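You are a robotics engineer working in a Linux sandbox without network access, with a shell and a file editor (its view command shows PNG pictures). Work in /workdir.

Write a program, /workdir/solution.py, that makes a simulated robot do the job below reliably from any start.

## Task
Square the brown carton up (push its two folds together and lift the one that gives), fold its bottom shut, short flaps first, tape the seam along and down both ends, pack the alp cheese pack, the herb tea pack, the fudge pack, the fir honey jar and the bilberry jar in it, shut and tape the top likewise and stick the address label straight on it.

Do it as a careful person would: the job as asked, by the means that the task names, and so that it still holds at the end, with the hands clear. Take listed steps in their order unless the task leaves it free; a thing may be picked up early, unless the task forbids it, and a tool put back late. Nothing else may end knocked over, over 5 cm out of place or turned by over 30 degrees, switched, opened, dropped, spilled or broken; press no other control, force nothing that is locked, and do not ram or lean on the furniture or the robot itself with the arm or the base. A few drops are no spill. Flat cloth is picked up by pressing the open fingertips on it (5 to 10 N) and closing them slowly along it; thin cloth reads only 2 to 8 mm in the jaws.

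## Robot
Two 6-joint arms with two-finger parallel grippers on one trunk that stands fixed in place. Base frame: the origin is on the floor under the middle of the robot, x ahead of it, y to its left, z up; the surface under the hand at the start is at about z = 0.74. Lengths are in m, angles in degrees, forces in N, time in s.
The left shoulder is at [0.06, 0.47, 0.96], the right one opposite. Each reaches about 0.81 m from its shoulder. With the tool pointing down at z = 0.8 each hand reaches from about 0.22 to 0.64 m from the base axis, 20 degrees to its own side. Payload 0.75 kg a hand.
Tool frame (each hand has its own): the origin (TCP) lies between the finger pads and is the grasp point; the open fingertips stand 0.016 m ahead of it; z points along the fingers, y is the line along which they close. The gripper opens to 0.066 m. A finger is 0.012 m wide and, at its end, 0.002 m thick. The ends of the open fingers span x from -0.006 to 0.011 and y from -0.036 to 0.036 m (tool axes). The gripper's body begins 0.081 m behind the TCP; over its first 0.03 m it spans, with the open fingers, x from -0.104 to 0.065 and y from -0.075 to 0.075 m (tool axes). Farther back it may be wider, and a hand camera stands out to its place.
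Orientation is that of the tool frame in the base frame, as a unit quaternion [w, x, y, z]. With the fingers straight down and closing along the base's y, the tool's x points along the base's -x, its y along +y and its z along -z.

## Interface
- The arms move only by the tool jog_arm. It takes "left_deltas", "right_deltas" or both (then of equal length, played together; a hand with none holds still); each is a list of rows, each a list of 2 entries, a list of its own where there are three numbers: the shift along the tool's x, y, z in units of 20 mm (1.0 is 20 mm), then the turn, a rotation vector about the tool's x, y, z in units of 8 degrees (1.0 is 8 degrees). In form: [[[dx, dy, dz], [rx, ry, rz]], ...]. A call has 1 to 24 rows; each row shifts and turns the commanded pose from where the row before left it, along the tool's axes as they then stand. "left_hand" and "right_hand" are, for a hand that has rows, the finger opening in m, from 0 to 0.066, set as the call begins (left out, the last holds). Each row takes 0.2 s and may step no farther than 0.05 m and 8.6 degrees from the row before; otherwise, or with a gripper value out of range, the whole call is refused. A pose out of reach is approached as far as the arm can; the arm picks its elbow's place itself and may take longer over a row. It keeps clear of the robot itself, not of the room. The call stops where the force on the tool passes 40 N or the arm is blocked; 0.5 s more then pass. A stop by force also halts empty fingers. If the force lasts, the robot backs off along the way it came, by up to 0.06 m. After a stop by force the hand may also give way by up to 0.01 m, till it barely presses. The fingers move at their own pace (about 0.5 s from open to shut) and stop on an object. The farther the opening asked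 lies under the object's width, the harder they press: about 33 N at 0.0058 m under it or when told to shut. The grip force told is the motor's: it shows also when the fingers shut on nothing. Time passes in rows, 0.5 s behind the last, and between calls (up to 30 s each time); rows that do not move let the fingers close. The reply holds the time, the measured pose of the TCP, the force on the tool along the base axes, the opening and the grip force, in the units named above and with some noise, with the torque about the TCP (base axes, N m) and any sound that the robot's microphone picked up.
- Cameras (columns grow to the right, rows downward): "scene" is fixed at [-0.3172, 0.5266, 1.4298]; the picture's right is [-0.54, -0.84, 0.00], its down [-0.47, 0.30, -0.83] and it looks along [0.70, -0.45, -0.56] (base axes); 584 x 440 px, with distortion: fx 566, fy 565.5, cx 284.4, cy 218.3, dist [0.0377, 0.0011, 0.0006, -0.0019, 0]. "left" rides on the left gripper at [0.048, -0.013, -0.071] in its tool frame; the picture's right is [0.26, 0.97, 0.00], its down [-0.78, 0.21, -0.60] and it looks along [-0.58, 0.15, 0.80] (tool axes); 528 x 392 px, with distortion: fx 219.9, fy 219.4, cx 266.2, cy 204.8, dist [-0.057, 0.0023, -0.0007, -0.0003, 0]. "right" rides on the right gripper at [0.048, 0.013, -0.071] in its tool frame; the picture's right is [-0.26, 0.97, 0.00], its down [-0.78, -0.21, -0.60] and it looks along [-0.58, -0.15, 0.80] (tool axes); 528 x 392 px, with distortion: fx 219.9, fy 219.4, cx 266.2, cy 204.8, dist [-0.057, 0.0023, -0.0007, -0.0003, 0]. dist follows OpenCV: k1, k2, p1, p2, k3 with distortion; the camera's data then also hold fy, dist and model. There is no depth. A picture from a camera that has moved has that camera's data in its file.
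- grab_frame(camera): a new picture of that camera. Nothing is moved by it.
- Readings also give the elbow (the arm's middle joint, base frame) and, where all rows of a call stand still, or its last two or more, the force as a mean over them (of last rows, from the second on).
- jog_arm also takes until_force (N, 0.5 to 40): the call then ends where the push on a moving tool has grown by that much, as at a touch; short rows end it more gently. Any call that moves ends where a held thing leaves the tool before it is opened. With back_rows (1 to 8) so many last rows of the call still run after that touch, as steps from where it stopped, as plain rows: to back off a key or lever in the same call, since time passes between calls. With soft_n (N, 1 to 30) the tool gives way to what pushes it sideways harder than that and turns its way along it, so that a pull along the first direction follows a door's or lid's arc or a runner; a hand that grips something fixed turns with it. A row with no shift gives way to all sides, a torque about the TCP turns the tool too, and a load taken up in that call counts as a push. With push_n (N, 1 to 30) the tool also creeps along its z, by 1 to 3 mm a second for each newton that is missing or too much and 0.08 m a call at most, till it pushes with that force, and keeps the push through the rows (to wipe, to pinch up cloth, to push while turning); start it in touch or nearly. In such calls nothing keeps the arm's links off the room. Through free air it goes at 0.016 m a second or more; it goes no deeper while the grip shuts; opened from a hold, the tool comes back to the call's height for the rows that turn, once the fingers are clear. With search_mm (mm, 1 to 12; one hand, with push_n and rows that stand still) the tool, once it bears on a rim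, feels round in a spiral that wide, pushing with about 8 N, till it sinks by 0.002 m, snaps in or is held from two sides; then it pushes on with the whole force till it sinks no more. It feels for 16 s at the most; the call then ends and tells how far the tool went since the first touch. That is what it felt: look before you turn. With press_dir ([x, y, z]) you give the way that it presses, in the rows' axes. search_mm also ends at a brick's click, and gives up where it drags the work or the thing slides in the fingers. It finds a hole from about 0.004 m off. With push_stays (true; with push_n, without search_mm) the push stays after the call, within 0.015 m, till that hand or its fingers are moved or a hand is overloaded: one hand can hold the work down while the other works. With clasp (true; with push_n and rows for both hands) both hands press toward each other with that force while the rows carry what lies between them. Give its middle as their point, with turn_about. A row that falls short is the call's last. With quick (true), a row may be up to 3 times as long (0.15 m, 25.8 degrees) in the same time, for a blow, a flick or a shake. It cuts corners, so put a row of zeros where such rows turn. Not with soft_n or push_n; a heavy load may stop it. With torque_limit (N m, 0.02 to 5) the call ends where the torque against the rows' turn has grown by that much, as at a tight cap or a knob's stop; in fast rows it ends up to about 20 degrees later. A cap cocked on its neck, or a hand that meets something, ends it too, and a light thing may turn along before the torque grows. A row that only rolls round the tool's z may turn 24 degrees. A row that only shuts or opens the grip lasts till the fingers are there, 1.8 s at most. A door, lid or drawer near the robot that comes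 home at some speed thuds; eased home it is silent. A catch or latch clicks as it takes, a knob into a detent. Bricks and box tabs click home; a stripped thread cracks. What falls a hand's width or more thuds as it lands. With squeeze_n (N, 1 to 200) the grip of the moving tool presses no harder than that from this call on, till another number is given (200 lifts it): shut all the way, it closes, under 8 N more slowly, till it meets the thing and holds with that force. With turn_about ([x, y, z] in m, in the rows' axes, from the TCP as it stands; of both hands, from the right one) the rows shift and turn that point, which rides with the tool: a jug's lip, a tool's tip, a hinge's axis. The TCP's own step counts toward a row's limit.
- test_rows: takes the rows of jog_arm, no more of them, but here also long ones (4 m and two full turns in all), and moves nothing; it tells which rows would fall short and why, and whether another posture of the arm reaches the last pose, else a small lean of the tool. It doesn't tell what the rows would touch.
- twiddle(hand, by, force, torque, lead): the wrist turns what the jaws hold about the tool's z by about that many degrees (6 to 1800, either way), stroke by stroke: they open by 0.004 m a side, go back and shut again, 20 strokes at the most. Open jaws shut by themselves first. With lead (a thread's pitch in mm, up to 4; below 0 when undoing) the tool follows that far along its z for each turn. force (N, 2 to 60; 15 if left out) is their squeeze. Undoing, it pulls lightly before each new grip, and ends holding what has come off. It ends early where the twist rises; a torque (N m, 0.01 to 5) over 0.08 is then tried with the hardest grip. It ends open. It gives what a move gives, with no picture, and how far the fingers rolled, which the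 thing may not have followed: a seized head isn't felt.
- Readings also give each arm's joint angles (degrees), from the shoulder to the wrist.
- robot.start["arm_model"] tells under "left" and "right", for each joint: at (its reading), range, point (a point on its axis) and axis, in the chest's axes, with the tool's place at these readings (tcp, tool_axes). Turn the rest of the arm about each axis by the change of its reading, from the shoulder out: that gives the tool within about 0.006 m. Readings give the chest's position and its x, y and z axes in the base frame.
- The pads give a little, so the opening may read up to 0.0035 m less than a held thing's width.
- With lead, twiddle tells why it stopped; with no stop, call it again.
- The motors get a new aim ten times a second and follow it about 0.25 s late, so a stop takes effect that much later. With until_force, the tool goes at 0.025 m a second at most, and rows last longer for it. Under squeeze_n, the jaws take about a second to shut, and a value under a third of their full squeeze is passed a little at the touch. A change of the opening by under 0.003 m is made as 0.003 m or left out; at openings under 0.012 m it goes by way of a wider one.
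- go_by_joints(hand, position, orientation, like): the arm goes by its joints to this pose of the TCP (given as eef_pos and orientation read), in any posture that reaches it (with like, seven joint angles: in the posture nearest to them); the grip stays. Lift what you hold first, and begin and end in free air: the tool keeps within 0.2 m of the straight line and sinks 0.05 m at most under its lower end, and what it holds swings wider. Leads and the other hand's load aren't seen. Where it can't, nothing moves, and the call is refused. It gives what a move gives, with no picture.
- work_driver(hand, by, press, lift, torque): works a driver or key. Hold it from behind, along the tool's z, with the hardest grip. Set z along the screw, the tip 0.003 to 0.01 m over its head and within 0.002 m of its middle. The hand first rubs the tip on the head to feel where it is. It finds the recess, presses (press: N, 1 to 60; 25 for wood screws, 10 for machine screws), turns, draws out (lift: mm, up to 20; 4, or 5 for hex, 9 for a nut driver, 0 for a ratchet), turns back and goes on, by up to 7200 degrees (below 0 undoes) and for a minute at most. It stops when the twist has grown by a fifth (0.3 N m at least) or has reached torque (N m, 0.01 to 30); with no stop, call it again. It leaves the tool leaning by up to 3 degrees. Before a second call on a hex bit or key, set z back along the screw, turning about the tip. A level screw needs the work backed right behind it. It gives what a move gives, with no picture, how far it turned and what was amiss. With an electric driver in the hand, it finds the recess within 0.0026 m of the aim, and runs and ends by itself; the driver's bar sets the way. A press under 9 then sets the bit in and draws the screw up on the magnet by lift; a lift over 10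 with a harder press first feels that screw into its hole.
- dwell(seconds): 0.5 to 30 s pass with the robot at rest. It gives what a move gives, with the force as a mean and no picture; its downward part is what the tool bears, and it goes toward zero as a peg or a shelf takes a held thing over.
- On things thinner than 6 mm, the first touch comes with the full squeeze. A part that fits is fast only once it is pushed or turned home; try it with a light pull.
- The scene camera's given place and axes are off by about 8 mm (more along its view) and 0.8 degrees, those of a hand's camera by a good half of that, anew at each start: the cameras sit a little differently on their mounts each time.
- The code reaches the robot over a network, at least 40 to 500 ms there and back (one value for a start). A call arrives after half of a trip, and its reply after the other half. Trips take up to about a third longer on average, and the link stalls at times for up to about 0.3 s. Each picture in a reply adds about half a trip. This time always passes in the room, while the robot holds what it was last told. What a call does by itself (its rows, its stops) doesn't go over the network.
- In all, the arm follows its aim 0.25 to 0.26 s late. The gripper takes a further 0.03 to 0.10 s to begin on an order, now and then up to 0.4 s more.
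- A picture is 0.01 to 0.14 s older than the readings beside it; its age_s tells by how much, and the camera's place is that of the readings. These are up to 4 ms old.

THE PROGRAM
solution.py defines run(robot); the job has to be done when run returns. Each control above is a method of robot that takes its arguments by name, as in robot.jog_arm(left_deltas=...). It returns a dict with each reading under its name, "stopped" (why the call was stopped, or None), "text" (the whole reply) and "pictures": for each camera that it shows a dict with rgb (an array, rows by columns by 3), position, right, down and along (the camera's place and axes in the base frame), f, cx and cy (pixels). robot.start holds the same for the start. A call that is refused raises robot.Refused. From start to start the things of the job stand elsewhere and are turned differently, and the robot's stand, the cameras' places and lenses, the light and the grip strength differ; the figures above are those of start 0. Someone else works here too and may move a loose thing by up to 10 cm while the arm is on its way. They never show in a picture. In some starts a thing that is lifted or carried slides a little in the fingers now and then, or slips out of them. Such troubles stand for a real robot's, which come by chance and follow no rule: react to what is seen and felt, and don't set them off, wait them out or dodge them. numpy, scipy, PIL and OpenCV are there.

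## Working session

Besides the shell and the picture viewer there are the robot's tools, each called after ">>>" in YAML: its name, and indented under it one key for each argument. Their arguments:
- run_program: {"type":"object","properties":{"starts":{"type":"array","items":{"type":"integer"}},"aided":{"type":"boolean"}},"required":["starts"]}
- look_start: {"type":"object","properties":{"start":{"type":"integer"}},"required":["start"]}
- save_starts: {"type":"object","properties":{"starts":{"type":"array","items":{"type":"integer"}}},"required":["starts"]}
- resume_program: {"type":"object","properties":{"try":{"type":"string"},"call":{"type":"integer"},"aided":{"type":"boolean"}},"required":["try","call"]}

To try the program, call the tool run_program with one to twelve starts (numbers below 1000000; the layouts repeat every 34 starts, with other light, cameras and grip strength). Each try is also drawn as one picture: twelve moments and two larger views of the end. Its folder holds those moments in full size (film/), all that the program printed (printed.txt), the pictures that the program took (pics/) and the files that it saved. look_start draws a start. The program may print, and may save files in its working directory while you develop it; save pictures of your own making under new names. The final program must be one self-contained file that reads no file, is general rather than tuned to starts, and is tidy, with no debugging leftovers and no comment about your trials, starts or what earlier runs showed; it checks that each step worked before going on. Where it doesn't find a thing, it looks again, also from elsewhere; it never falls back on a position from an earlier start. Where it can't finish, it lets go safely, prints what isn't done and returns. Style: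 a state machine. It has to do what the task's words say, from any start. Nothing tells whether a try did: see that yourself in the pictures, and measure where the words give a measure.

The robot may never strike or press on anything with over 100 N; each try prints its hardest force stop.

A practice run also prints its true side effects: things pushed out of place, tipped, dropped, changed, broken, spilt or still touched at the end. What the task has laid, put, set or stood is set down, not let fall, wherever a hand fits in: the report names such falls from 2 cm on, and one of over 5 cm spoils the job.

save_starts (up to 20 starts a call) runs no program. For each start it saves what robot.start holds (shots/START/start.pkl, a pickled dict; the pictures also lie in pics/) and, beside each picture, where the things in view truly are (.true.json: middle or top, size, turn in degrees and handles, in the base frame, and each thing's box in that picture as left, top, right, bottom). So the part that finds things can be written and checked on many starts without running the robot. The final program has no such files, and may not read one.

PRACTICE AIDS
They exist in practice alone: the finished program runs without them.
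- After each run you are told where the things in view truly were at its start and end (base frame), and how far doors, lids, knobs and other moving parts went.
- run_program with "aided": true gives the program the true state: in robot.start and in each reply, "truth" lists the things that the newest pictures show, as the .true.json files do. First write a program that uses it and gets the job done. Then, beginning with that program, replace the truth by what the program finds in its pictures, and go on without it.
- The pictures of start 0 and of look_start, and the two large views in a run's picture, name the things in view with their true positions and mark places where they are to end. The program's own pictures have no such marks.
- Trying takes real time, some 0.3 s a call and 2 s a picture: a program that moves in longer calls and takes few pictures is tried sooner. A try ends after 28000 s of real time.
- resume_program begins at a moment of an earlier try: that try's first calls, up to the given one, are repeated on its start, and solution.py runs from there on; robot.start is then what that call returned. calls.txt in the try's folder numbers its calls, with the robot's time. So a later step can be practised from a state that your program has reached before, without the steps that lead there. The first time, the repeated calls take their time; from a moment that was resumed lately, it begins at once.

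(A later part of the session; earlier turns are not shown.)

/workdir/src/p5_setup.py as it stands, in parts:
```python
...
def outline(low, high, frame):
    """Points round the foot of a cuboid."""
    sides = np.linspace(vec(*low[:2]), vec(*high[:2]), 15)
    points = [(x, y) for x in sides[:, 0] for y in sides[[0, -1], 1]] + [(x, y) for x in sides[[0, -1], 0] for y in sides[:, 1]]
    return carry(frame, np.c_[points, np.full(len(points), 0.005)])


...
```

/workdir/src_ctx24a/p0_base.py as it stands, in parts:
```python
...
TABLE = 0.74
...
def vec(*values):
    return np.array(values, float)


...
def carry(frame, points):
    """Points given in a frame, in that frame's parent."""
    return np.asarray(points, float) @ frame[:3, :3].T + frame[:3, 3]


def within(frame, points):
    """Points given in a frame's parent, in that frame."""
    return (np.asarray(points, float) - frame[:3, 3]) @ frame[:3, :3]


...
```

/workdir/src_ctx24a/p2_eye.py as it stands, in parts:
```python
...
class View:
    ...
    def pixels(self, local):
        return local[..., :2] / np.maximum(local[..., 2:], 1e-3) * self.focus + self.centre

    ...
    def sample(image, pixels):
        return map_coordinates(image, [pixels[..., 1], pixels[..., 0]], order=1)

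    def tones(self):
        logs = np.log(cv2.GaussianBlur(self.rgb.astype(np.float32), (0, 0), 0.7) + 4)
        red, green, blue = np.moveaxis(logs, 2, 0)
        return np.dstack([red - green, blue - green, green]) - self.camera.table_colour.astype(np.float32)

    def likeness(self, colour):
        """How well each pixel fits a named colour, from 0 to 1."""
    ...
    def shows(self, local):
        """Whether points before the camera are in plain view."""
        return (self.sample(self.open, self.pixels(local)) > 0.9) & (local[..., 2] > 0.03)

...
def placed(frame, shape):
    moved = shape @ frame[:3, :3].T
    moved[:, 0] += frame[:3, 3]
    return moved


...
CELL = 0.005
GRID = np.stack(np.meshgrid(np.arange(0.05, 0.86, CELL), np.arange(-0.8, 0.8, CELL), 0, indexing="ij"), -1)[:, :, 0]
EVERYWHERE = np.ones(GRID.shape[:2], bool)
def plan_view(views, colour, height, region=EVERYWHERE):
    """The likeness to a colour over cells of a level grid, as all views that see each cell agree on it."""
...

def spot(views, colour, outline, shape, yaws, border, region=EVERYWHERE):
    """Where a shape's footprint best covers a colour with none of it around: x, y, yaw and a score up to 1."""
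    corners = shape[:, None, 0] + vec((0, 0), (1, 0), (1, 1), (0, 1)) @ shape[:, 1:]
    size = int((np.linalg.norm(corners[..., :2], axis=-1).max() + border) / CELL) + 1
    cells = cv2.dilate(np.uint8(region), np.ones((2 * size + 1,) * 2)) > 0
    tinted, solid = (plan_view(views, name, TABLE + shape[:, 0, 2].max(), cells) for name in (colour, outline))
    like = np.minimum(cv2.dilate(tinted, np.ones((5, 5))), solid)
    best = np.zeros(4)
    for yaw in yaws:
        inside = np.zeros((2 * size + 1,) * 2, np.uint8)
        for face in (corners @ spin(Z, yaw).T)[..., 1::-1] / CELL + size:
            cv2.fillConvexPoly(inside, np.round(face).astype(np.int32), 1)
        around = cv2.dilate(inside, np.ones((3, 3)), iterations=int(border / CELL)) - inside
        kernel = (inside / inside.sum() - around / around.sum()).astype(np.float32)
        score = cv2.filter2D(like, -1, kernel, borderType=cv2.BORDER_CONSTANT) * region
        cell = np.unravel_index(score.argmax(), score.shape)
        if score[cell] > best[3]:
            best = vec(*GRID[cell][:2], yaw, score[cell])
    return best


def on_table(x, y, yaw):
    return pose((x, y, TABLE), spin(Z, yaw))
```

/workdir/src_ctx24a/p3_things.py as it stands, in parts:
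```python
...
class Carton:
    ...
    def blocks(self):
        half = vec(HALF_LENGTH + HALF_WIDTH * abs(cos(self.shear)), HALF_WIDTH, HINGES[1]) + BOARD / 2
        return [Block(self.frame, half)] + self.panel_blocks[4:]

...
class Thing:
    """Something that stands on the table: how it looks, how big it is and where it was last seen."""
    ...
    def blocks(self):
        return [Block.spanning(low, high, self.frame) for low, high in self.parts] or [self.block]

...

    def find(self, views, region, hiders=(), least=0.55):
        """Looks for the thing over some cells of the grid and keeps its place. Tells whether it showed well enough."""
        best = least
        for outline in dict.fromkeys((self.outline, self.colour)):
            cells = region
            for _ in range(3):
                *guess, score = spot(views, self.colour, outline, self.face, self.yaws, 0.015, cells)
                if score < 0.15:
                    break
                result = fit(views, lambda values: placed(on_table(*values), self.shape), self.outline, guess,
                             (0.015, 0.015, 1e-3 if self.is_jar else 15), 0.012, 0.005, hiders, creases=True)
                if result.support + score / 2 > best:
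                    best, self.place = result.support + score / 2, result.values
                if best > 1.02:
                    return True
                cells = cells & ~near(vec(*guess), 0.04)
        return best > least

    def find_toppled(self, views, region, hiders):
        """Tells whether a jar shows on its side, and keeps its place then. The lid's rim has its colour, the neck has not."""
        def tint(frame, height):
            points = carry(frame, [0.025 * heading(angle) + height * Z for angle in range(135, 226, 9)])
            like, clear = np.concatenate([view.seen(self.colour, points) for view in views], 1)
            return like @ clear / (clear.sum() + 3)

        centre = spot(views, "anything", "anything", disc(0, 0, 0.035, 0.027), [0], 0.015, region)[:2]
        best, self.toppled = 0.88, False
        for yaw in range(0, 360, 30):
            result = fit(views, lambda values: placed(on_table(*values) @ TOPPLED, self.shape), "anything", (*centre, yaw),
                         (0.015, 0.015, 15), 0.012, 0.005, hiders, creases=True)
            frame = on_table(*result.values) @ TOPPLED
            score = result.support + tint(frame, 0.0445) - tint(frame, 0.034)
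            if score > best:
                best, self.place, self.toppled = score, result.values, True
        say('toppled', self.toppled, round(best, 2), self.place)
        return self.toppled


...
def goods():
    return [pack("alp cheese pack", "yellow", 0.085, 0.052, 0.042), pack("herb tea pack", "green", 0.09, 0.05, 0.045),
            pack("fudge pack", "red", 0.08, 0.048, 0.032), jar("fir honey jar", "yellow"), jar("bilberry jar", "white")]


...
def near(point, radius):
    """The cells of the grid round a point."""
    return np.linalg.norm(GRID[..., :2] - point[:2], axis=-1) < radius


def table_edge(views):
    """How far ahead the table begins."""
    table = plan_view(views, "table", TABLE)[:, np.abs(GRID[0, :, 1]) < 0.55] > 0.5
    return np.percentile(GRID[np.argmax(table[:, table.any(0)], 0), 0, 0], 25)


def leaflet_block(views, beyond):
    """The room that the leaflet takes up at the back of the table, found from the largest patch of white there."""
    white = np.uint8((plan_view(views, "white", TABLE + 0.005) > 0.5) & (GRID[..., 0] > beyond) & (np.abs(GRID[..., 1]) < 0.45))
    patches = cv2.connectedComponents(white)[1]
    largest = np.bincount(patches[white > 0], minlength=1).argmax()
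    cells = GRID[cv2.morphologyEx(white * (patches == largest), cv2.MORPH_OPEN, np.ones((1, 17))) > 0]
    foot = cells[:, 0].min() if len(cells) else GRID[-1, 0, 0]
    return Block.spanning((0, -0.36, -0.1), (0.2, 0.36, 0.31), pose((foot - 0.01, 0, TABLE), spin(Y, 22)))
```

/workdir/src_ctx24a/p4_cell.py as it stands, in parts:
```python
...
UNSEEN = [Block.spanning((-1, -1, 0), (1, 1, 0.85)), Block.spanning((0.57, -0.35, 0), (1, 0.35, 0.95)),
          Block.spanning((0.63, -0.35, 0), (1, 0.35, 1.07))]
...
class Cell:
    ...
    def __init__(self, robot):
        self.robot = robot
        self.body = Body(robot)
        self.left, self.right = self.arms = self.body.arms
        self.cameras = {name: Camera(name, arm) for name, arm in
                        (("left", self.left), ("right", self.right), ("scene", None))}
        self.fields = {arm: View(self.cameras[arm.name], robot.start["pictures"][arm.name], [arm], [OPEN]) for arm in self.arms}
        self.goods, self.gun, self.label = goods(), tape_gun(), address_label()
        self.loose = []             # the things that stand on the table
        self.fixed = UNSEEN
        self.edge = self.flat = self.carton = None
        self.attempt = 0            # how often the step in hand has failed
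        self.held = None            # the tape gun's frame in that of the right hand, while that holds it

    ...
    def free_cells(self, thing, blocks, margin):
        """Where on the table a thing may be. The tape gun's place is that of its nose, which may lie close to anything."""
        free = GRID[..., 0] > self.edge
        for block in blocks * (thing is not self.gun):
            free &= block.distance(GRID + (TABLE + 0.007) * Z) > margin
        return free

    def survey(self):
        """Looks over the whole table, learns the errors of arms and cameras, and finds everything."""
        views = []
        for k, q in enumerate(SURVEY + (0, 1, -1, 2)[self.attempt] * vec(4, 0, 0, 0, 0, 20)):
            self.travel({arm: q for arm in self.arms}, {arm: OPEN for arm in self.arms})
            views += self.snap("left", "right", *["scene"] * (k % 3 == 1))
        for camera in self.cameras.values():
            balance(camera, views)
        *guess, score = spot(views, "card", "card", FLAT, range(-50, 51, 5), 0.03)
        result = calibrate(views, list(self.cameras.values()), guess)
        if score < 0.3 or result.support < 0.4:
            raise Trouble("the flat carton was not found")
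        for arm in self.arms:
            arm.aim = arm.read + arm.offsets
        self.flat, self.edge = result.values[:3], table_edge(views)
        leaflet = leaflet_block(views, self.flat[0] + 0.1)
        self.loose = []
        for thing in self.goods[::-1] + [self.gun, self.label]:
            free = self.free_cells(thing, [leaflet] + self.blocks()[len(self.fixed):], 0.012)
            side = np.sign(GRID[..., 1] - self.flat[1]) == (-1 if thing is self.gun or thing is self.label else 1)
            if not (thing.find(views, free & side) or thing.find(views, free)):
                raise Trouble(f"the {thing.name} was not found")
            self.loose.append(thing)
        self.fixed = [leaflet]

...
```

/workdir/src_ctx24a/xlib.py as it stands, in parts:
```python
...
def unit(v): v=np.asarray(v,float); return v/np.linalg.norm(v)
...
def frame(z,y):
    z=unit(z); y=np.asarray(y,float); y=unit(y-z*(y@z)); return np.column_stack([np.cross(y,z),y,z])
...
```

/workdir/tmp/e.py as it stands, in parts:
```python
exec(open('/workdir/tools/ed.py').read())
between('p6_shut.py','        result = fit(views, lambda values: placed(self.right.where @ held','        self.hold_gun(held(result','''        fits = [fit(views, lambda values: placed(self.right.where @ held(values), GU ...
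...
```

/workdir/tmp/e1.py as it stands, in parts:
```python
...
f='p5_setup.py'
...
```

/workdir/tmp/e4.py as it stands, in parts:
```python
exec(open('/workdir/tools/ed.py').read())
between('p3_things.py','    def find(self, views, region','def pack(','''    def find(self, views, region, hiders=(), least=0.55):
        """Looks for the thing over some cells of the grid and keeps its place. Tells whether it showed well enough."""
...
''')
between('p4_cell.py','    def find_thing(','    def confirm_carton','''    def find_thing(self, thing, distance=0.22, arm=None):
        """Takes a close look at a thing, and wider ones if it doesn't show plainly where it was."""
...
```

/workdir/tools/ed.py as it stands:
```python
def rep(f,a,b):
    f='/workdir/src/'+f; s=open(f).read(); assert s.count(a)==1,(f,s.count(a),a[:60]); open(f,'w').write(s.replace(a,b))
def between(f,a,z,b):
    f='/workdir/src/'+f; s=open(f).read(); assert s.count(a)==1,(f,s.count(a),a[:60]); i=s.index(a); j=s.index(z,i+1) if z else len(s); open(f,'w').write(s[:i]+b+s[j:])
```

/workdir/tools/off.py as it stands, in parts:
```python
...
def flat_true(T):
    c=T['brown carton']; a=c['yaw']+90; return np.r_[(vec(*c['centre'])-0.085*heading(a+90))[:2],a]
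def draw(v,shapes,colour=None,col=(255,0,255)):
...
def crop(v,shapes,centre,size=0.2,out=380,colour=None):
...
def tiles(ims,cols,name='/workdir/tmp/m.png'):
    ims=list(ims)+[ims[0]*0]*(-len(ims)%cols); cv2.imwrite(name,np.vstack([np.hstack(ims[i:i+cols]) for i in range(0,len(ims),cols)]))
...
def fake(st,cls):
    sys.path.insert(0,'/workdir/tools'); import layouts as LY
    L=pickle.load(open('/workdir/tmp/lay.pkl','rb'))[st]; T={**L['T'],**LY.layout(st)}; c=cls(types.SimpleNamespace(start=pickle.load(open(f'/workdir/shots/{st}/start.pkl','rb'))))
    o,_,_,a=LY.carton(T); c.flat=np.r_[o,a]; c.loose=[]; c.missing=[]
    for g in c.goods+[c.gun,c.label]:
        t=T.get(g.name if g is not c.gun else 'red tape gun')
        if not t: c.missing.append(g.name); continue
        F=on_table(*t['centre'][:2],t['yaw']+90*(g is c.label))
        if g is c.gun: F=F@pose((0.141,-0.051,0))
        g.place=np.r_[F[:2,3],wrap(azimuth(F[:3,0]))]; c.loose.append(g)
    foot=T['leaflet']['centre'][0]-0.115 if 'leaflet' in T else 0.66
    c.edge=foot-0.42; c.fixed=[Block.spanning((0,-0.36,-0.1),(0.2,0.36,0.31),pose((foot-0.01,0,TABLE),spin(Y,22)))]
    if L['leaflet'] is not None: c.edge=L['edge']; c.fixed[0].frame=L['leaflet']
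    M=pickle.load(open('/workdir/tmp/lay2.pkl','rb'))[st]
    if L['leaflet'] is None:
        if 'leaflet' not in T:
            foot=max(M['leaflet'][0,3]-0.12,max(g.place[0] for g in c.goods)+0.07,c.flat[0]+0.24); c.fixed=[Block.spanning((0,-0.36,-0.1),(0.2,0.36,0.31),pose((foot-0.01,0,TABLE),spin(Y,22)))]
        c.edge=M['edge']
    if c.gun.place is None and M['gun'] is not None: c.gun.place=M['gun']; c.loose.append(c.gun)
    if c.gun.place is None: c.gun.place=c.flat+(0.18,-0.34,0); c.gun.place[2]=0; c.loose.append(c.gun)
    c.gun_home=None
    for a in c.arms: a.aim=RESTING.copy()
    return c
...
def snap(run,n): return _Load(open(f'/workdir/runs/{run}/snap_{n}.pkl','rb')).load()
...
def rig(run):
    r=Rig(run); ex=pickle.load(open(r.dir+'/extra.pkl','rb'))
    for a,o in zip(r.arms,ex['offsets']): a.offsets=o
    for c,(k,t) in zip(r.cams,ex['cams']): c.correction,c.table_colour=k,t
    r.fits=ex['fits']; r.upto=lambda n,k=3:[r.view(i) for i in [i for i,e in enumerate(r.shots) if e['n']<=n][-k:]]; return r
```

View /workdir/tmp/m.png

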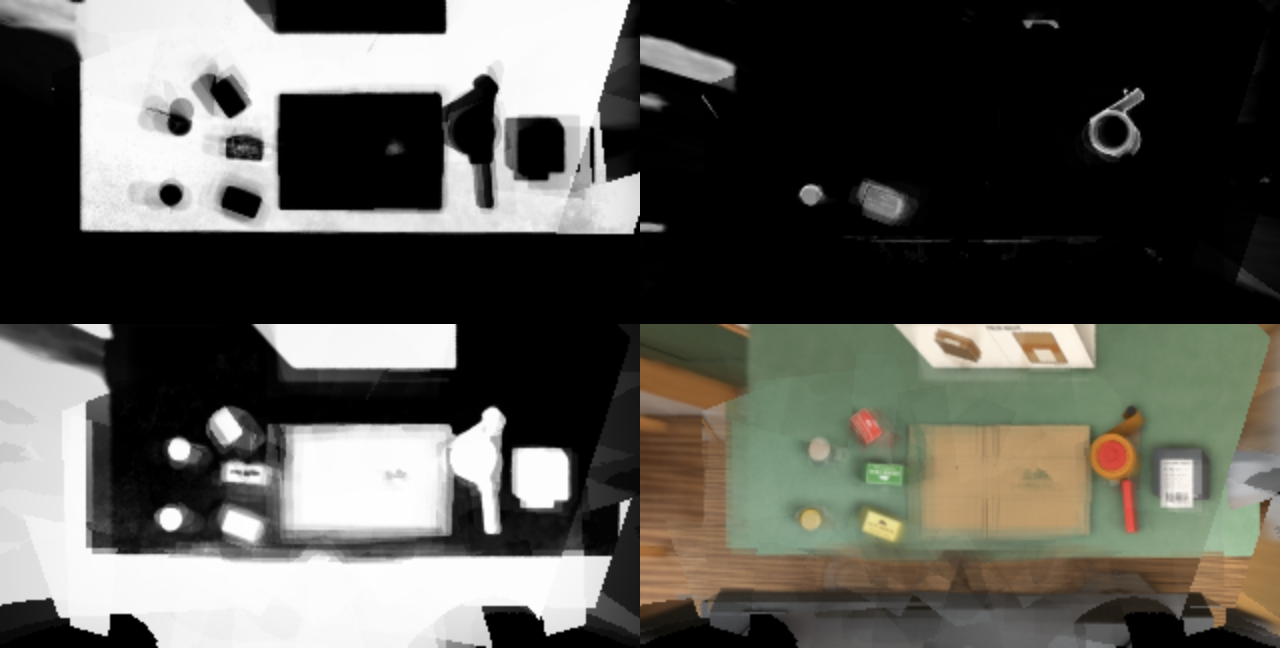

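```bash
cd /workdir && cat > tmp/k3.py <<'E'
exec(open('/workdir/tools/off.py').read())
run='103_start180'; c=snap(run,40); r=rig(run); V=r.upto(40,99); t=c.goods[0]
F=on_table(0.352,0.193,70)
pts=carry(F,[(x,y,0.042) for x in np.linspace(-0.035,0.035,8) for y in np.linspace(-0.02,0.02,5)])
ims=[]
for v in V:
    loc=within(v.frame(),pts)
    if v.shows(loc).mean()>0.9:
        u=v.pixels(loc); T=v.tones()
        print(v.n,v.camera.name,np.median([v.sample(T[...,k],u) for k in range(3)],1),np.median([v.sample(v.rgb[...,k],u) for k in range(3)],1),v.sample(v.likeness('yellow'),u).mean().round(2),(unit(pts[0]-v.frame()[:3,3])[2]**4).round(2))
        ims.append(crop(v,[placed(F,t.shape)],pts.mean(0),0.08,200))
tiles(ims,6)
cells=near(vec(0.35,0.19),0.1)
tinted,solid=(plan_view(V,n,TABLE+0.042,cells) for n in('yellow','anything')); like=np.minimum(cv2.dilate(tinted,np.ones((5,5))),solid)
i=int((0.35-0.05)/CELL); j=int((0.19+0.8)/CELL)
for row in like[i-11:i+12,j-14:j+15][::-1,::-1]: print(' '.join(f'{int(x*9.9)}' for x in row))
print(spot(V,'yellow','anything',t.face,t.yaws,0.015,near(vec(0.352,0.193),0.01)))
print(t.face,t.yaws,t.name)
E
python3 tmp/k3.py
```

```text
4 left [ 0.287 -0.508  0.372] [230.  210.  102.5] 1.0 0.3
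7 left [ 0.274 -0.51   0.419] [236. 221. 105.] 1.0 0.68
8 right [ 0.37  -0.745  0.301] [209. 174.  64.] 0.99 0.35
9 scene [ 0.375 -0.628  0.303] [231.  186.5  75. ] 1.0 0.16
11 left [ 0.277 -0.469  0.302] [209.  195.5 101. ] 0.99 0.31
12 right [ 0.328 -0.467  0.372] [214.  185.5  88.5] 0.96 0.03
14 left [ 0.339 -0.624  0.253] [212.5 186.   83.5] 1.0 0.35
21 left [0.198 0.077 0.521] [245.  244.  213.5] 0.0 0.14
24 left [0.191 0.181 0.502] [236.  238.  234.5] 0.0 0.31
25 right [0.19  0.199 0.676] [253.  253.  245.5] 0.0 0.03
28 left [ 0.22  -0.24   0.419] [225. 221. 144.] 0.17 0.8
32 left [ 0.214 -0.164  0.497] [239.5 239.  162. ] 0.02 0.52
33 right [ 0.221 -0.071  0.519] [223.5 216.  151.5] 0.0 0.09
35 left [ 0.209 -0.102  0.427] [222.  222.  160.5] 0.0 0.24
36 right [ 0.218 -0.029  0.579] [241.5 229.5 178.5] 0.04 0.02
38 left [0.187 0.21  0.502] [235.5 238.  242. ] 0.0 0.34
40 scene [ 0.311 -0.543  0.431] [247. 212.  95.] 1.0 0.16
0 0 0 0 3 3 3 4 3 3 3 2 1 1 1 2 1 0 0 0 0 0 0 0 0 0 0 0 0
0 0 0 2 3 3 4 4 4 4 3 3 3 3 2 2 1 1 1 1 0 0 0 0 0 0 0 0 0
0 0 1 2 3 4 4 4 5 5 5 5 4 4 4 3 3 2 2 2 1 1 1 0 0 0 0 0 0
1 1 2 4 4 4 4 4 5 5 5 5 5 5 5 5 5 4 3 2 2 2 1 1 1 0 0 0 0
1 1 2 4 4 4 4 4 5 5 5 5 5 5 5 5 5 5 5 4 3 2 2 2 1 1 1 0 0
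1 2 3 4 4 4 4 4 5 5 5 5 5 5 5 5 5 5 5 5 5 4 3 2 2 1 2 1 1
1 2 3 4 4 4 4 4 4 4 5 5 5 5 5 5 5 5 5 5 5 5 5 4 3 2 2 2 2
1 2 3 3 4 5 5 5 5 5 5 5 5 5 5 5 5 5 5 5 5 5 5 4 4 4 3 2 2
1 2 3 4 4 5 5 5 5 5 5 5 5 5 5 5 5 5 5 5 6 6 6 5 4 4 3 2 2
1 2 3 4 4 5 5 5 5 5 5 5 5 5 5 5 5 5 5 5 6 6 6 6 5 4 3 2 2
1 1 2 4 4 5 5 5 5 5 5 5 5 5 5 5 5 5 5 5 6 6 6 6 6 3 3 2 2
1 1 2 4 4 5 5 5 5 5 5 5 5 5 5 5 5 5 5 5 6 6 6 6 6 4 3 2 2
1 1 1 3 4 4 5 5 5 5 5 5 5 5 5 5 5 5 5 5 6 6 6 6 6 4 3 2 2
0 1 1 1 4 4 5 5 5 5 5 5 5 5 5 5 5 5 5 6 6 6 6 6 5 4 2 2 2
0 0 1 1 3 4 5 5 5 5 5 5 5 5 5 5 5 5 5 6 6 6 6 6 5 3 2 2 2
0 0 0 0 2 3 4 4 4 5 5 5 5 5 5 5 5 5 5 6 6 6 6 5 4 3 2 2 2
0 0 1 1 2 3 3 3 4 4 5 5 5 5 5 5 5 5 5 6 6 6 6 5 3 3 2 2 1
0 0 1 1 2 2 3 3 4 3 4 4 5 5 5 5 5 5 5 6 6 6 5 4 3 2 2 2 1
0 0 1 1 1 2 2 2 3 3 4 4 4 4 5 5 5 5 5 6 6 5 4 3 3 2 2 1 1
0 0 1 1 2 2 2 2 2 2 2 3 3 4 5 4 5 5 5 5 5 5 5 3 3 2 2 1 1
0 0 0 0 1 2 2 2 2 2 2 2 2 2 3 4 4 4 4 5 5 5 4 4 3 2 2 1 1
0 0 0 0 0 0 0 2 2 2 2 2 2 2 2 2 3 3 3 3 3 3 3 2 2 1 1 1 0
0 0 0 0 0 0 0 0 0 0 2 2 2 2 2 2 2 2 2 2 2 2 2 1 1 1 0 0 0
[  0.35    0.185 -60.      0.198]
[[[-0.043 -0.026  0.042]
  [ 0.085  0.     0.   ]
  [ 0.     0.052  0.   ]]] range(-90, 90, 10) alp cheese pack
```

View /workdir/tmp/m.png

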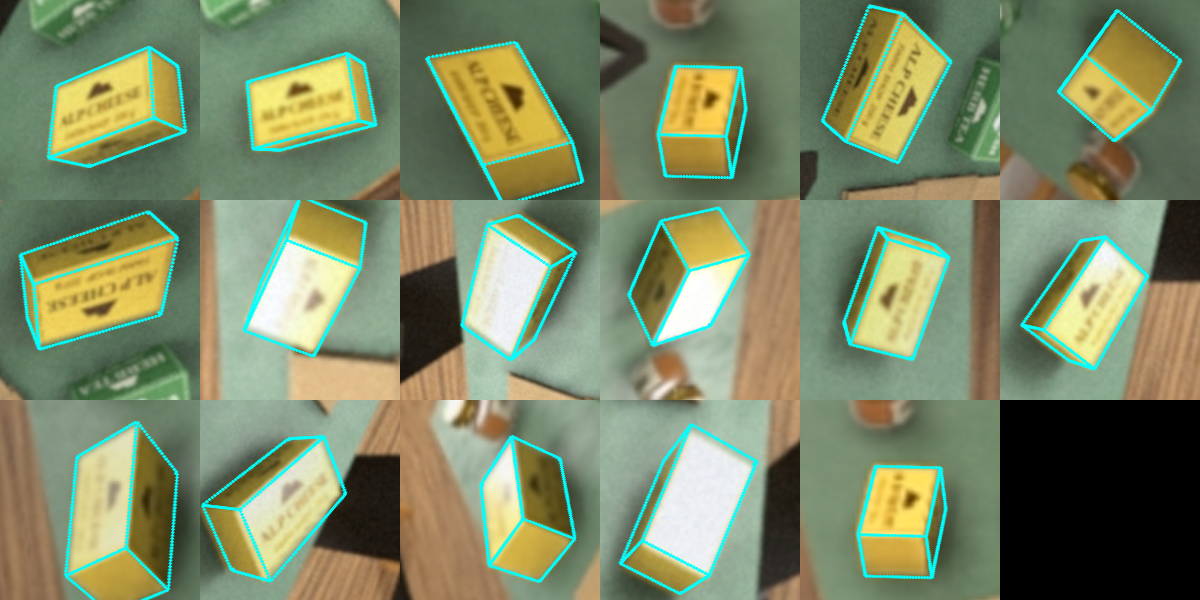

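```bash
cd /workdir && ls -d runs/*/ | wc -l; for d in runs/*/; do [ -f $d/snap_40.pkl ] && [ -f $d/extra.pkl ] && [ -f $d/snap_0.pkl ] && [ -d $d/pics ] && echo -n "$(basename $d) "; done; echo; df -h /workdir | tail -1; grep -n "find_thing\|\.find(" src/p[5-9]*.py; sed -n 1,75p src/p7_pack.py
```

```text
258
101_start171 103_start180 103_start181 103_start182 103_start183 103_start185 103_start188 103_start191 103_start192 103_start193 
/dev/vda        252G  8.7G   73G  11% /
src/p5_setup.py:221:        self.find_thing(self.gun, self.right, 0.26)
src/p5_setup.py:248:        self.find_thing(self.gun, self.right, 0.26)
src/p5_setup.py:286:                    self.find_thing(thing, self.left)       # the carton must have pushed it aside
src/p7_pack.py:280:                return self.find_thing(thing, self.left)
src/p8_label.py:32:        self.find_thing(label, right)


# ---------------------------------------------------------------- turning over and packing

CLASP = 13
TURNING = vec(0.37, -0.03, 0.97)
FLOOR = -HINGES[0] + BOARD / 2
# Where the goods go: along and across the seam, their turn, and tilts of the hand that are easy there.
# They stand staggered, which leaves room for the fingers.
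SLOTS = {"alp cheese pack": (-0.068, -0.026, 0, (-30, -18, 18, 30)), "herb tea pack": (0.07, -0.031, 90, (-24, -12, 0, 12)),
         "fudge pack": (0.008, 0.037, 90, (-18, -6, 6)), "fir honey jar": (-0.062, 0.044, 0, (-30, -18, 18)),
         "bilberry jar": (0.07, 0.05, 0, (-30, -12, 12))}
TILTS = range(-36, 37, 6)
RIGHTING = (-54, -45, -36, 36, 45, 54)      # the tilts from its axis at which a toppled jar can be taken and stood up
SPLAYED = -46               # where the top flaps rest once they are bent outward
PACKING = Carton(on_table(*TOP_PLACE) @ pose(SITTING * Z), upper=np.full(4, float(SPLAYED)))


def clasping(frame, arm, pitch, height, back, swing, roll):
    """The open hand with one of the carton's upright corners between its fingertips."""
    slant = (52 if arm.name == "left" else 45) + swing
    outward, across = heading(-slant), heading(90 - slant)
    point = vec(END, -SIDE, height) + (back - OPEN / 2 * sin(2 * slant)) * outward + OPEN / 2 * cos(2 * slant) * across
    axes = spin(across, pitch) @ axes_from(-outward, -across) @ spin(Z, roll)
    return frame @ pose(axes=spin(Z, 90 + 90 * arm.mirror)) @ at_tip(point, axes)


def diagonal(frame):
    """The direction from the corner that the right hand clasps to that of the left."""
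    return frame[:3, :3] @ unit(vec(END, -SIDE, 0))


def gripping(thing, turn, tilt, lean=0):
    """The hand across a thing, in that thing's frame. It tilts along the thing and leans across it."""
    height = thing.high[2] / 2 if thing.toppled else thing.high[2] - 0.011
    return pose(height * Z, spin(Z, turn) @ spin(Y, tilt) @ spin(X, lean) @ DOWN) @ pose(-0.009 * Z)


def taking(thing, place, grasp):
    """The hand over a thing at a place on the table, and round it."""
    return [shifted(thing.frame_at(place) @ grasp, up * Z) for up in (0.06, 0)]


def turns_of(thing):
    """The turns that leave a thing's outline as it is."""
    return range(0, 360, 15 if thing.is_jar else 180)


class Pack(Shut):
    """The steps from the taped bottom to the filled carton."""

    turned = None           # the carton as it is to stand once it is turned over
    packed = 0              # how many of the goods are in it
    taken = None            # the thing in the left hand
    grasp = None            # the hand's frame in that of the thing

    def lead_clasped(self, legs, height):
        """Clasps two corners of the carton, leads it along some legs and lets go.

        Each leg is a list of the carton's frames, each with the share of its full slope that a hand has there.
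        """
        body, stages = self.body, [stage for leg in legs for stage in leg]

        def hand(arm, stage, pitch, *option, back=0.0):
            return clasping(stage[0], arm, pitch * stage[1], height, back, *option)

        def ranking(arm):
            return self.ranked(arm, lambda *option: [hand(arm, stages[0], *option, back=0.05)]
                               + [hand(arm, stage, *option) for stage in stages] + [hand(arm, stages[-1], *option, back=0.05)],
                               itertools.product((35, 22, 48), (0, -8, 8), ROLLS),
                               self.blocks(carton=False), lambda pitch, swing, _: abs(pitch - 35) / 50 + abs(swing) / 20, gap=OPEN)

        def hands(leg, back=0.0):
            return {arm: [hand(arm, stage, *option, back=back) for stage in leg] for arm, option in chosen.items()}
```

```bash
cd /workdir && sed -n 225,367p src/p7_pack.py; sed -n 1,60p src/p8_label.py; for d in runs/*/; do [ -f $d/snap_0.pkl ] && [ -f $d/extra.pkl ] && [ -d $d/pics ] && echo -n "$(basename $d) "; done; echo
```

```text
        """Takes up a thing with the left hand, at the easiest of some slants."""
        body, left = self.body, self.left
        carton = replace(self.carton, upper=self.carton.upper - 15).blocks if self.carton else []
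        grip = self.choose(left, lambda *grip: taking(thing, thing.place, gripping(thing, *grip)),
                           [(turn, *slant) for turn in turns_of(thing) for slant in slants], self.blocks(thing, carton=False) + carton,
                           lambda _, *slant: dislike(*slant), gap=OPEN, touching=False)
        say(thing.name, grip)
        self.grasp = gripping(thing, *grip)
        above, goal = taking(thing, thing.place, self.grasp)
        self.approach({left: goal}, {left: OPEN}, {left: 0.06 * Z}, lambda: self.confirm_thing(thing), 0.012)
        body.grip(left, 0, squeeze_n=thing.squeeze)
        body.stay(left, rows=3)
        self.hold_thing(thing)
        self.check_grip()
        body.move({left: shifted(above, 0.02 * Z)}, step=0.012)

    def put_aside(self):
        """Sets the thing in the left hand down on the table, at the nearest free place from which it is easy to take.

        A toppled jar is stood up if it is held from the side of its lid. Otherwise it is laid so that it can be.
        """
        body, left, thing = self.body, self.left, self.taken
        thing.toppled = thing.toppled and -self.grasp[2, 2] < cos(max(RIGHTING) + 1)
        blocks = self.blocks()
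        points = [vec(x, y, TABLE + 0.005) for x in np.arange(max(self.edge + 0.07, 0.28), 0.56, 0.025)
                  for y in np.arange(0.22, 0.53, 0.025)]
        clear = {tuple(point[:2]): room(point, blocks) for point in points}
        points = sorted(clear, key=lambda point: np.linalg.norm(point - left.tip[:2]) + 8 * max(0.11 - clear[point], 0))
        places = [(*point, yaw) for point in points[:40] if clear[point] > 0.06 for yaw in range(0, 360, 30)]
        place = self.choose(left, lambda *place: taking(thing, place, self.grasp), places, blocks,
                            lambda *place: 4 * self.taking_cost(thing, place) + points.index(place[:2]) / 60,
                            gap=OPEN, touching=True)
        above, goal = taking(thing, place, self.grasp)
        say('aside', thing.name, np.round(place, 2), self.taking_cost(thing, place))
        self.approach({left: shifted(goal, 0.003 * Z)}, {}, {left: 0.06 * Z}, self.check_grip, 0.008)
        self.check_grip()
        body.grip(left, OPEN, squeeze_n=200)
        thing.place = vec(*place)
        self.loose.append(thing)
        self.hold_thing(None)
        body.move({left: above})

    def shift_thing(self, thing):
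        if thing.toppled:
            self.take(thing, [(side * tilt, 0) for side in (-1, 1) for tilt in range(36, 136, 9)],
                      lambda tilt, _: 0 if tilt in RIGHTING else 1.5 + abs(abs(tilt) - 90) / 60)
        else:
            self.take(thing, list(itertools.product(range(-42, 43, 6), (0, -8, 8, -16, 16))),
                      lambda tilt, lean: abs(tilt) / 60 + abs(lean) / 20)
        self.put_aside()

    def find_goods(self, thing):
        """Takes a close look at one of the goods. After a mishap a jar may lie on its side, and is then stood up."""
        for _ in range(5):
            if not (thing.is_jar and (thing.slipped or self.attempt) and self.lies_toppled(thing)):
                return self.find_thing(thing, self.left)
            self.shift_thing(thing)
        raise Trouble(f"the {thing.name} does not stay upright")

    def gather(self):
        """While the table is still flat, moves the goods that would be hard to take once the open carton stands there."""
        def awkward(thing):
            return self.taking_cost(thing, thing.place) > 1.3

        if self.taken:
            self.put_aside()
        for thing in self.goods:
            if (thing.slipped or awkward(thing)) and self.attempt < 3:
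                self.find_goods(thing)
                if awkward(thing):
                    self.shift_thing(thing)

    def pick(self):
        """Takes up the next of the goods at a tilt that also suits its slot. Failing that, it is moved to a better place."""
        thing = self.goods[self.packed]
        if self.taken:
            self.put_aside()
        self.find_goods(thing)
        costs = {}
        for tilt in TILTS:
            with suppress(Trouble):
                costs[tilt, 0] = self.ways_in(thing, gripping(thing, 0, tilt))[0][0]
        try:
            self.take(thing, costs, lambda tilt, _: costs[tilt, 0] + abs(tilt) / 100)
        except NoWay:
            self.shift_thing(thing)
            raise

    def hold_thing(self, thing):
        """Notes that the left hand holds a thing, or nothing any more."""
        self.taken = thing
        if thing is None:
            return self.left.hold()
        reach = thing.high[0] - thing.high[1]
        self.left.hold(np.linalg.inv(self.grasp), vec(*[(x, 0, thing.high[2] / 2, 0.031) for x in (-reach, 0, reach)]),
                       1.5, 130 if thing.toppled else 40)
        self.loose.remove(thing)

    def holds_thing(self):
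        """Whether the opening is the thing's width, or the height of a pack that has fallen on its side."""
        sizes = vec(2 * self.taken.high[1], self.taken.high[2])[:1 + self.taken.slipped]
        return np.abs(self.body.opening(self.left) + 0.001 - sizes).min() < 0.005

    def check_grip(self):
        if not self.holds_thing():
            raise Trouble(f"the {self.taken.name} is not in the hand")

    def lose_thing(self):
        """Notes that the thing has slipped out of the hand: into the carton, or else to be sought below it."""
        self.taken.place[:2], self.taken.slipped = self.left.tip[:2], True
        if self.upright and np.all(np.abs(within(self.carton.frame, self.left.tip)[:2]) < (END - 0.015, SIDE - 0.015)):
            self.packed += 1
        else:
            self.loose.append(self.taken)
        self.hold_thing(None)

    def put(self):
        """Sets the thing in the left hand down in its slot."""
        body, left, thing = self.body, self.left, self.taken
        if thing is None:
            return self.after_packing()
        self.check_grip()
        self.inspect(flaps=3)
        self.travel({self.right: RESTING})
        goal = shifted(self.slot(thing, *self.ways_in(thing, self.grasp)[0][1]) @ self.grasp, 0.004 * Z)
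        self.approach({left: shifted(goal, 0.062 * Z)}, {}, {left: 0.06 * Z}, self.confirm_carton)
        self.check_grip()
        body.trim(left)
        idle = body.force(left)[2]
        body.move({left: goal}, step=0.008, rest=2)
        say('lag', ((left.where - left.target)[:3, 3] * 1000).round(), body.force(left))
        if 1000 * (left.where - left.target)[2, 3] + body.force(left)[2] - idle > 17:
            raise Trouble(f"the {thing.name} does not go down into its slot")
        self.check_grip()
        body.grip(left, 2 * thing.high[1] + 0.008, squeeze_n=200)
        self.hold_thing(None)
        self.packed += 1
        body.move({left: [shifted(goal, 0.11 * Z), left.drawn_in(shifted(goal, 0.15 * Z))]}, step=0.015)
        say('put', thing.name, true_thing(self, thing))
        return self.after_packing()

    def after_packing(self):
        return "pick" if self.packed < len(self.goods) else "fold_short_flaps"


# ---------------------------------------------------------------- labelling

LABEL_PLACE = vec(0, 0.04, TOP)
LABEL_BALLS = vec(*itertools.product((-0.03, 0.03), (-0.015, 0.015), (-0.01,), (0.04,)))


def pinch_point(yaw):
    """Where the label is taken: near one of the two corners that stand out from the feeder."""
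    return vec(-0.046, -0.019 * np.sign(yaw), 0)


def pinching(yaw, pitch, roll):
    """The right hand at a corner of the label, in the label's frame."""
    return at_tip(pinch_point(yaw), spin(Z, yaw) @ spin(Y, pitch) @ axes_from(X, Z) @ spin(Z, roll))


def laid(yaw):
    """The label's frame on the carton, turned so that the corner in the hand lies toward the right arm."""
    return pose(LABEL_PLACE, spin(Z, 180 * (yaw > 0)))


class Label(Pack):
    """The steps that bring the address label from its feeder onto the carton."""

    pinch = None            # the hand's yaw, pitch and roll on the label, while it holds that
    pinched_at = None       # the hand's pose as it took it

    def peel_label(self):
        body, right, label = self.body, self.right, self.label
        self.find_thing(label, right)
        frame = label.frame @ pose(FEEDER * Z)

        def way(*option):
            grip = frame @ pinching(*option)
            return [shifted(grip, -0.035 * heading(label.place[2] + option[0])), grip] + [
                shifted(grip, frame[:3, :3] @ (ahead, 0, up))
                for ahead, up in ((0, 0.01), (0.003, 0.025), (0.01, 0.045), (0.025, 0.07), (0.04, 0.1), (0.04, 0.16))]

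        def dislike(yaw, pitch, roll):
            laying = self.carton.frame @ laid(yaw) @ pinching(yaw, pitch - 15, roll)
            cost = self.rate(right, [[shifted(laying, 0.1 * Z), laying]], self.blocks(carton=False), gap=0)[0][0]
            return cost + abs(abs(yaw) - 65) / 30 + (pitch - 35) / 20 + 0.3 * (yaw > 0)

        options = itertools.product((-65, -50, -75, -35, 65, 50, 75, 35), (35, 45), ROLLS)
        pinch = self.choose(right, way, options, self.blocks(label), dislike, gap=0.03)
        say('pinch', pinch)
        poses = way(*pinch)
        self.approach({right: poses[0]}, {right: 0.03}, {right: 0.06 * Z}, lambda: self.confirm_thing(label))
        body.trim(right)
        body.move({right: poses[1]}, step=0.008)
        body.grip(right, 0)
        body.move({right: poses[2:]}, step=0.008)
        self.pinch, self.pinched_at = pinch, poses[1]
        right.hold(np.linalg.inv(pinching(*pinch)), LABEL_BALLS, 0, 60)

    def release_label(self):
        self.pinch = None
        self.right.hold()
101_start171 101_start173 103_start180 103_start181 103_start182 103_start183 103_start185 103_start186 103_start187 103_start188 103_start190 103_start191 103_start192 103_start193 
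```

```bash
cd /workdir && for d in runs/*/; do n=$(ls $d/pics 2>/dev/null | wc -l); [ $n -gt 50 ] && echo -n "$(basename $d):$n$([ -f $d/shots.pkl ] && echo s) "; done; echo; cat exp/s*.py 2>/dev/null | head -20; ls exp
```

```text
101_start171:626s 101_start173:642s 102_start173:314s 103_start180:470s 103_start181:678s 103_start182:110s 103_start183:602s 103_start185:632s 103_start186:720s 103_start187:640s 103_start188:618s 103_start190:654s 103_start191:722s 103_start192:662s 103_start193:632s 
SURVEY=[(90,14,128,-104,63,-80),(81,-3,118,-69,50,-117),(73,2,128,-50,52,11),(70,0,114,-16,56,21),(15,0,106,6,97,0),(11,2,107,-22,80,-89),(25,38,62,15,105,-79),(38,29,54,31,87,115),(14,25,84,57,78,101),(8,25,107,83,65,94),(0,19,83,33,86,72)]
def main(robot):
    b=Body(robot); blocks=[Block.spanning((-1,-1,0),(1,1,0.85)),Block.spanning((0.57,-0.35,0),(1,0.35,0.95)),Block.spanning((0.63,-0.35,0),(1,0.35,1.07))]
    for k,q in enumerate(SURVEY):
        b.travel({a:vec(*q) for a in b.arms},blocks)
        print(k,robot.n,b.reply['time'],*[(a.read-a.aim).round(1) for a in b.arms])
        for a in b.arms: robot.grab_frame(camera=a.name)
        if k in(5,): robot.grab_frame(camera='scene')
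d1.py
e1.py
e10.py
e11.py
e11b.py
e12.py
e13.py
e14.py
e15.py
e16.py
e17.py
e18.py
e19.py
e2.py
e20.py
e21.py
e22.py
e23.py
e24.py
e25.py
e26.py
e3.py
e4.py
e5.py
e6.py
e7.py
e8.py
e9.py
e9b.py
e9c.py
e9d.py
j.py
k.py
q1.py
r.py
s1.py
tapelib.py
x.py
```

```bash
cd /workdir && python3 - <<'E'
exec(open('/workdir/tools/ed.py').read())
rep('p2_eye.py','''def spot(views, colour, outline, shape, yaws, border, region=EVERYWHERE):
    """Where a shape's footprint best covers a colour with none of it around: x, y, yaw and a score up to 1."""
''','''def spot(views, colour, outline, shape, yaws, border, region=EVERYWHERE, share=1.0):
    """Where a shape's footprint best covers a colour with none of it around: x, y, yaw and a score up to 1.

    share is how many of the views have to show that colour, since glare may wash it out in others.
    """
''')
rep('p2_eye.py','np.minimum(cv2.dilate(tinted, np.ones((5, 5))), solid)','np.minimum(cv2.dilate(tinted, np.ones((5, 5))) / share, solid)')
rep('p3_things.py','''        for outline in dict.fromkeys((self.outline, self.colour)):
''','''        for outline, share in dict.fromkeys(((self.outline, 1), (self.colour, 1), (self.outline, 0.4))):
''')
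rep('p3_things.py','self.face, self.yaws, 0.015, cells)','self.face, self.yaws, 0.015, cells, share)')
between('p3_things.py','def table_edge(views):','def leaflet_block','''def table_top(views):
    """How far ahead the table begins, and the cells of the grid that lie on it."""
    table, ahead, across = plan_view(views, "table", TABLE) > 0.5, GRID[:, 0, 0], GRID[0, :, 1]
    edge = np.percentile(ahead[np.argmax(table[:, table.any(0) & (np.abs(across) < 0.55)], 0)], 25)
    spanned = across[table[np.abs(ahead - edge - 0.15) < 0.15].mean(0) > 0.3]
    return edge, np.outer(ahead > edge, (across >= spanned.min()) & (across <= spanned.max()))


''')
rep('p4_cell.py','self.edge = self.flat = self.carton = None','self.edge = self.table = self.flat = self.carton = None')
rep('p4_cell.py','''        free = GRID[..., 0] > self.edge
''','''        free = self.table.copy()
''')
rep('p4_cell.py','''        self.flat, self.edge = result.values[:3], table_edge(views)
''','''        self.flat, (self.edge, self.table) = result.values[:3], table_top(views)
''')
E
grep -n "table_edge\|look_at\|block.frame" src/*.py tools/*.py
cat > tmp/sv.py <<'E'
"""sv.py RUN... : the survey's finder offline"""
exec(open('/workdir/tools/off.py').read())
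import textwrap
src=open('/workdir/src/p3_things.py').read(); s=src[src.index('    def find(self, views, region'):src.index('    def find_toppled')]
s=s.replace("                if result.support + score / 2 > best:\n","                self.tries.append((outline[0]+'%.0f'%share,round(result.support,2),round(score,2),result.values))\n                if result.support + score / 2 > best:\n")
exec(textwrap.dedent(s)); Thing.find=find
for d in sorted(sum((glob.glob(f'/workdir/runs/{p}*') for p in sys.argv[1:]),[])):
    run=d.split('/')[-1]
    n=min(int(f.split('_')[-1][:-4]) for f in glob.glob(f'{d}/snap_*.pkl') if 'snap_0.' not in f)
    c=snap(run,n); r=rig(run); V=r.upto(n,26); t0=time.process_time()
    T={}
    for v in V: T.update(v.truth)
    c.edge,c.table=table_top(V); ys=GRID[c.table][:,1]; leaflet=c.fixed[0]; c.fixed=UNSEEN; c.loose=[]
    fix=on_table(*c.flat)@np.linalg.inv(on_table(*flat_true(T))) if 'brown carton' in T else np.eye(4)
    out=[]
    for thing in c.goods[::-1]+[c.gun,c.label]:
        thing.tries=[]
        free=c.free_cells(thing,[leaflet]+c.blocks()[len(c.fixed):],0.012)
        side=np.sign(GRID[...,1]-c.flat[1])==(-1 if thing is c.gun or thing is c.label else 1)
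        ok=thing.find(V,free&side) or thing.find(V,free); c.loose.append(thing)
        t=T.get(thing.name if thing is not c.gun else 'red tape gun'); b=max(thing.tries,key=lambda x:x[1]+x[2]/2) if thing.tries else('-',0,0)
        p=carry(thing.frame,(-0.141,0.051,0) if thing is c.gun else (0,0,0))
        e=np.linalg.norm((p-carry(fix,vec(*t['centre'])))[:2])*1000 if t else -1
        out.append(f"{thing.name[:2]} {b[1]*100:.0f}/{b[2]*100:.0f}"+(f"#{len(thing.tries)}{b[0]}" if len(thing.tries)>1 else '')+(f" ERR{e:.0f}" if e>12 else '')+('' if ok else ' NONE'))
    print(run[:3],run[9:],f"e{c.edge:.2f} y{ys.min()-c.flat[1]:.2f},{ys.max()-c.flat[1]:.2f}|{ys.min():.2f},{ys.max():.2f}",'  '.join(out),flush=True)
E
python3 tmp/sv.py 101 103
```

```text
src/p4_cell.py:239:    def look_at(self, thing, arm, distance, twice=False):
src/p4_cell.py:241:        centre = thing.block.frame[:3, 3]
src/p4_cell.py:260:            return shows(self.look_at(thing, arm, distance)[:1], 0.02, 0.95)
src/p4_cell.py:266:            views += self.look_at(thing, arm, distance * farther, twice=True)
src/p4_cell.py:275:        views = self.look_at(jar, self.left, 0.33, twice=True)
src/p4_cell.py:277:                and jar.find_toppled(views + self.look_at(jar, self.left, 0.22)[:1], self.cells_round(jar, 0.03), self.hiders(jar)))
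src/p5_setup.py:220:        last = self.gun.block.frame[:2, 3]
src/p5_setup.py:222:        moved = self.gun.block.frame[:2, 3] - last
src/p7_pack.py:129:            off = np.linalg.inv(self.gun_home.block.frame) @ self.gun.block.frame
src/p7_pack.py:219:        blocks = self.blocks(thing, carton=False) + [Block(block.frame, block.half + 0.008) for block in PACKING.blocks]
tools/dry.py:62:            off=np.linalg.inv(c.gun_home.block.frame)@c.gun.block.frame; t=f"gun{np.linalg.norm(off[:2,3])*100:.1f}/{azimuth(off[:3,0]):.0f}"
101 171 e0.22 y-0.70,0.70|-0.70,0.70 bi 91/67  fi 91/67  fu 97/73  he 87/59  al 95/52  ta 90/65  ad 96/86
101 173 e0.27 y-0.66,0.70|-0.76,0.60 bi 94/57  fi 92/67  fu 95/50  he 84/53  al 98/46#4y1  ta 92/64  ad 93/88
103 180 e0.28 y-0.69,0.70|-0.80,0.60 bi 93/59  fi 90/37  fu 94/67  he 83/44  al 94/52#7a0  ta 90/62  ad 90/90
103 181 e0.23 y-0.68,0.72|-0.75,0.65 bi 90/62  fi 96/65  fu 92/74  he 79/48#7a0  al 96/73  ta 89/66  ad 95/86
103 182 e0.20 y-0.69,0.70|-0.75,0.65 bi 89/69  fi 95/67  fu 88/76  he 81/37#9a0  al 93/53  ta 89/67  ad 92/86
103 183 e0.20 y-0.71,0.68|-0.75,0.64 bi 92/67  fi 95/70  fu 96/65  he 81/42#7a0  al 98/66  ta 91/67  ad 89/85
103 185 e0.22 y-0.70,0.70|-0.70,0.70 bi 86/66  fi 97/69  fu 95/63  he 86/58  al 95/50  ta 90/63  ad 96/85
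103 186 e0.32 y-0.62,0.73|-0.70,0.65 bi 90/69  fi 95/64  fu 96/64  he 89/52  al 97/41#4y1  ta 90/65  ad 93/88
103 187 e0.27 y-0.71,0.68|-0.74,0.65 bi 94/66  fi 95/53  fu 97/63  he 84/53  al 97/69  ta 89/68  ad 91/88
103 188 e0.22 y-0.77,0.62|-0.64,0.75 bi 93/72  fi 90/79  fu 96/76  he 72/64  al 95/72  ta 90/65  ad 93/88
103 190 e0.22 y-0.72,0.66|-0.60,0.79 bi 90/66  fi 95/67  fu 89/67  he 88/50  al 96/49  ta 86/60  ad 92/88
103 191 e0.23 y-0.70,0.70|-0.75,0.65 bi 92/70  fi 88/71  fu 97/64  he 82/51  al 98/43  ta 90/67  ad 92/82
103 192 e0.22 y-0.68,0.72|-0.65,0.75 bi 81/69  fi 86/72  fu 94/69  he 85/65  al 93/46  ta 89/60  ad 95/85
103 193 e0.21 y-0.70,0.75|-0.69,0.75 bi 93/71  fi 88/75  fu 95/68  he 79/49  al 98/42  ta 91/63  ad 94/83
```

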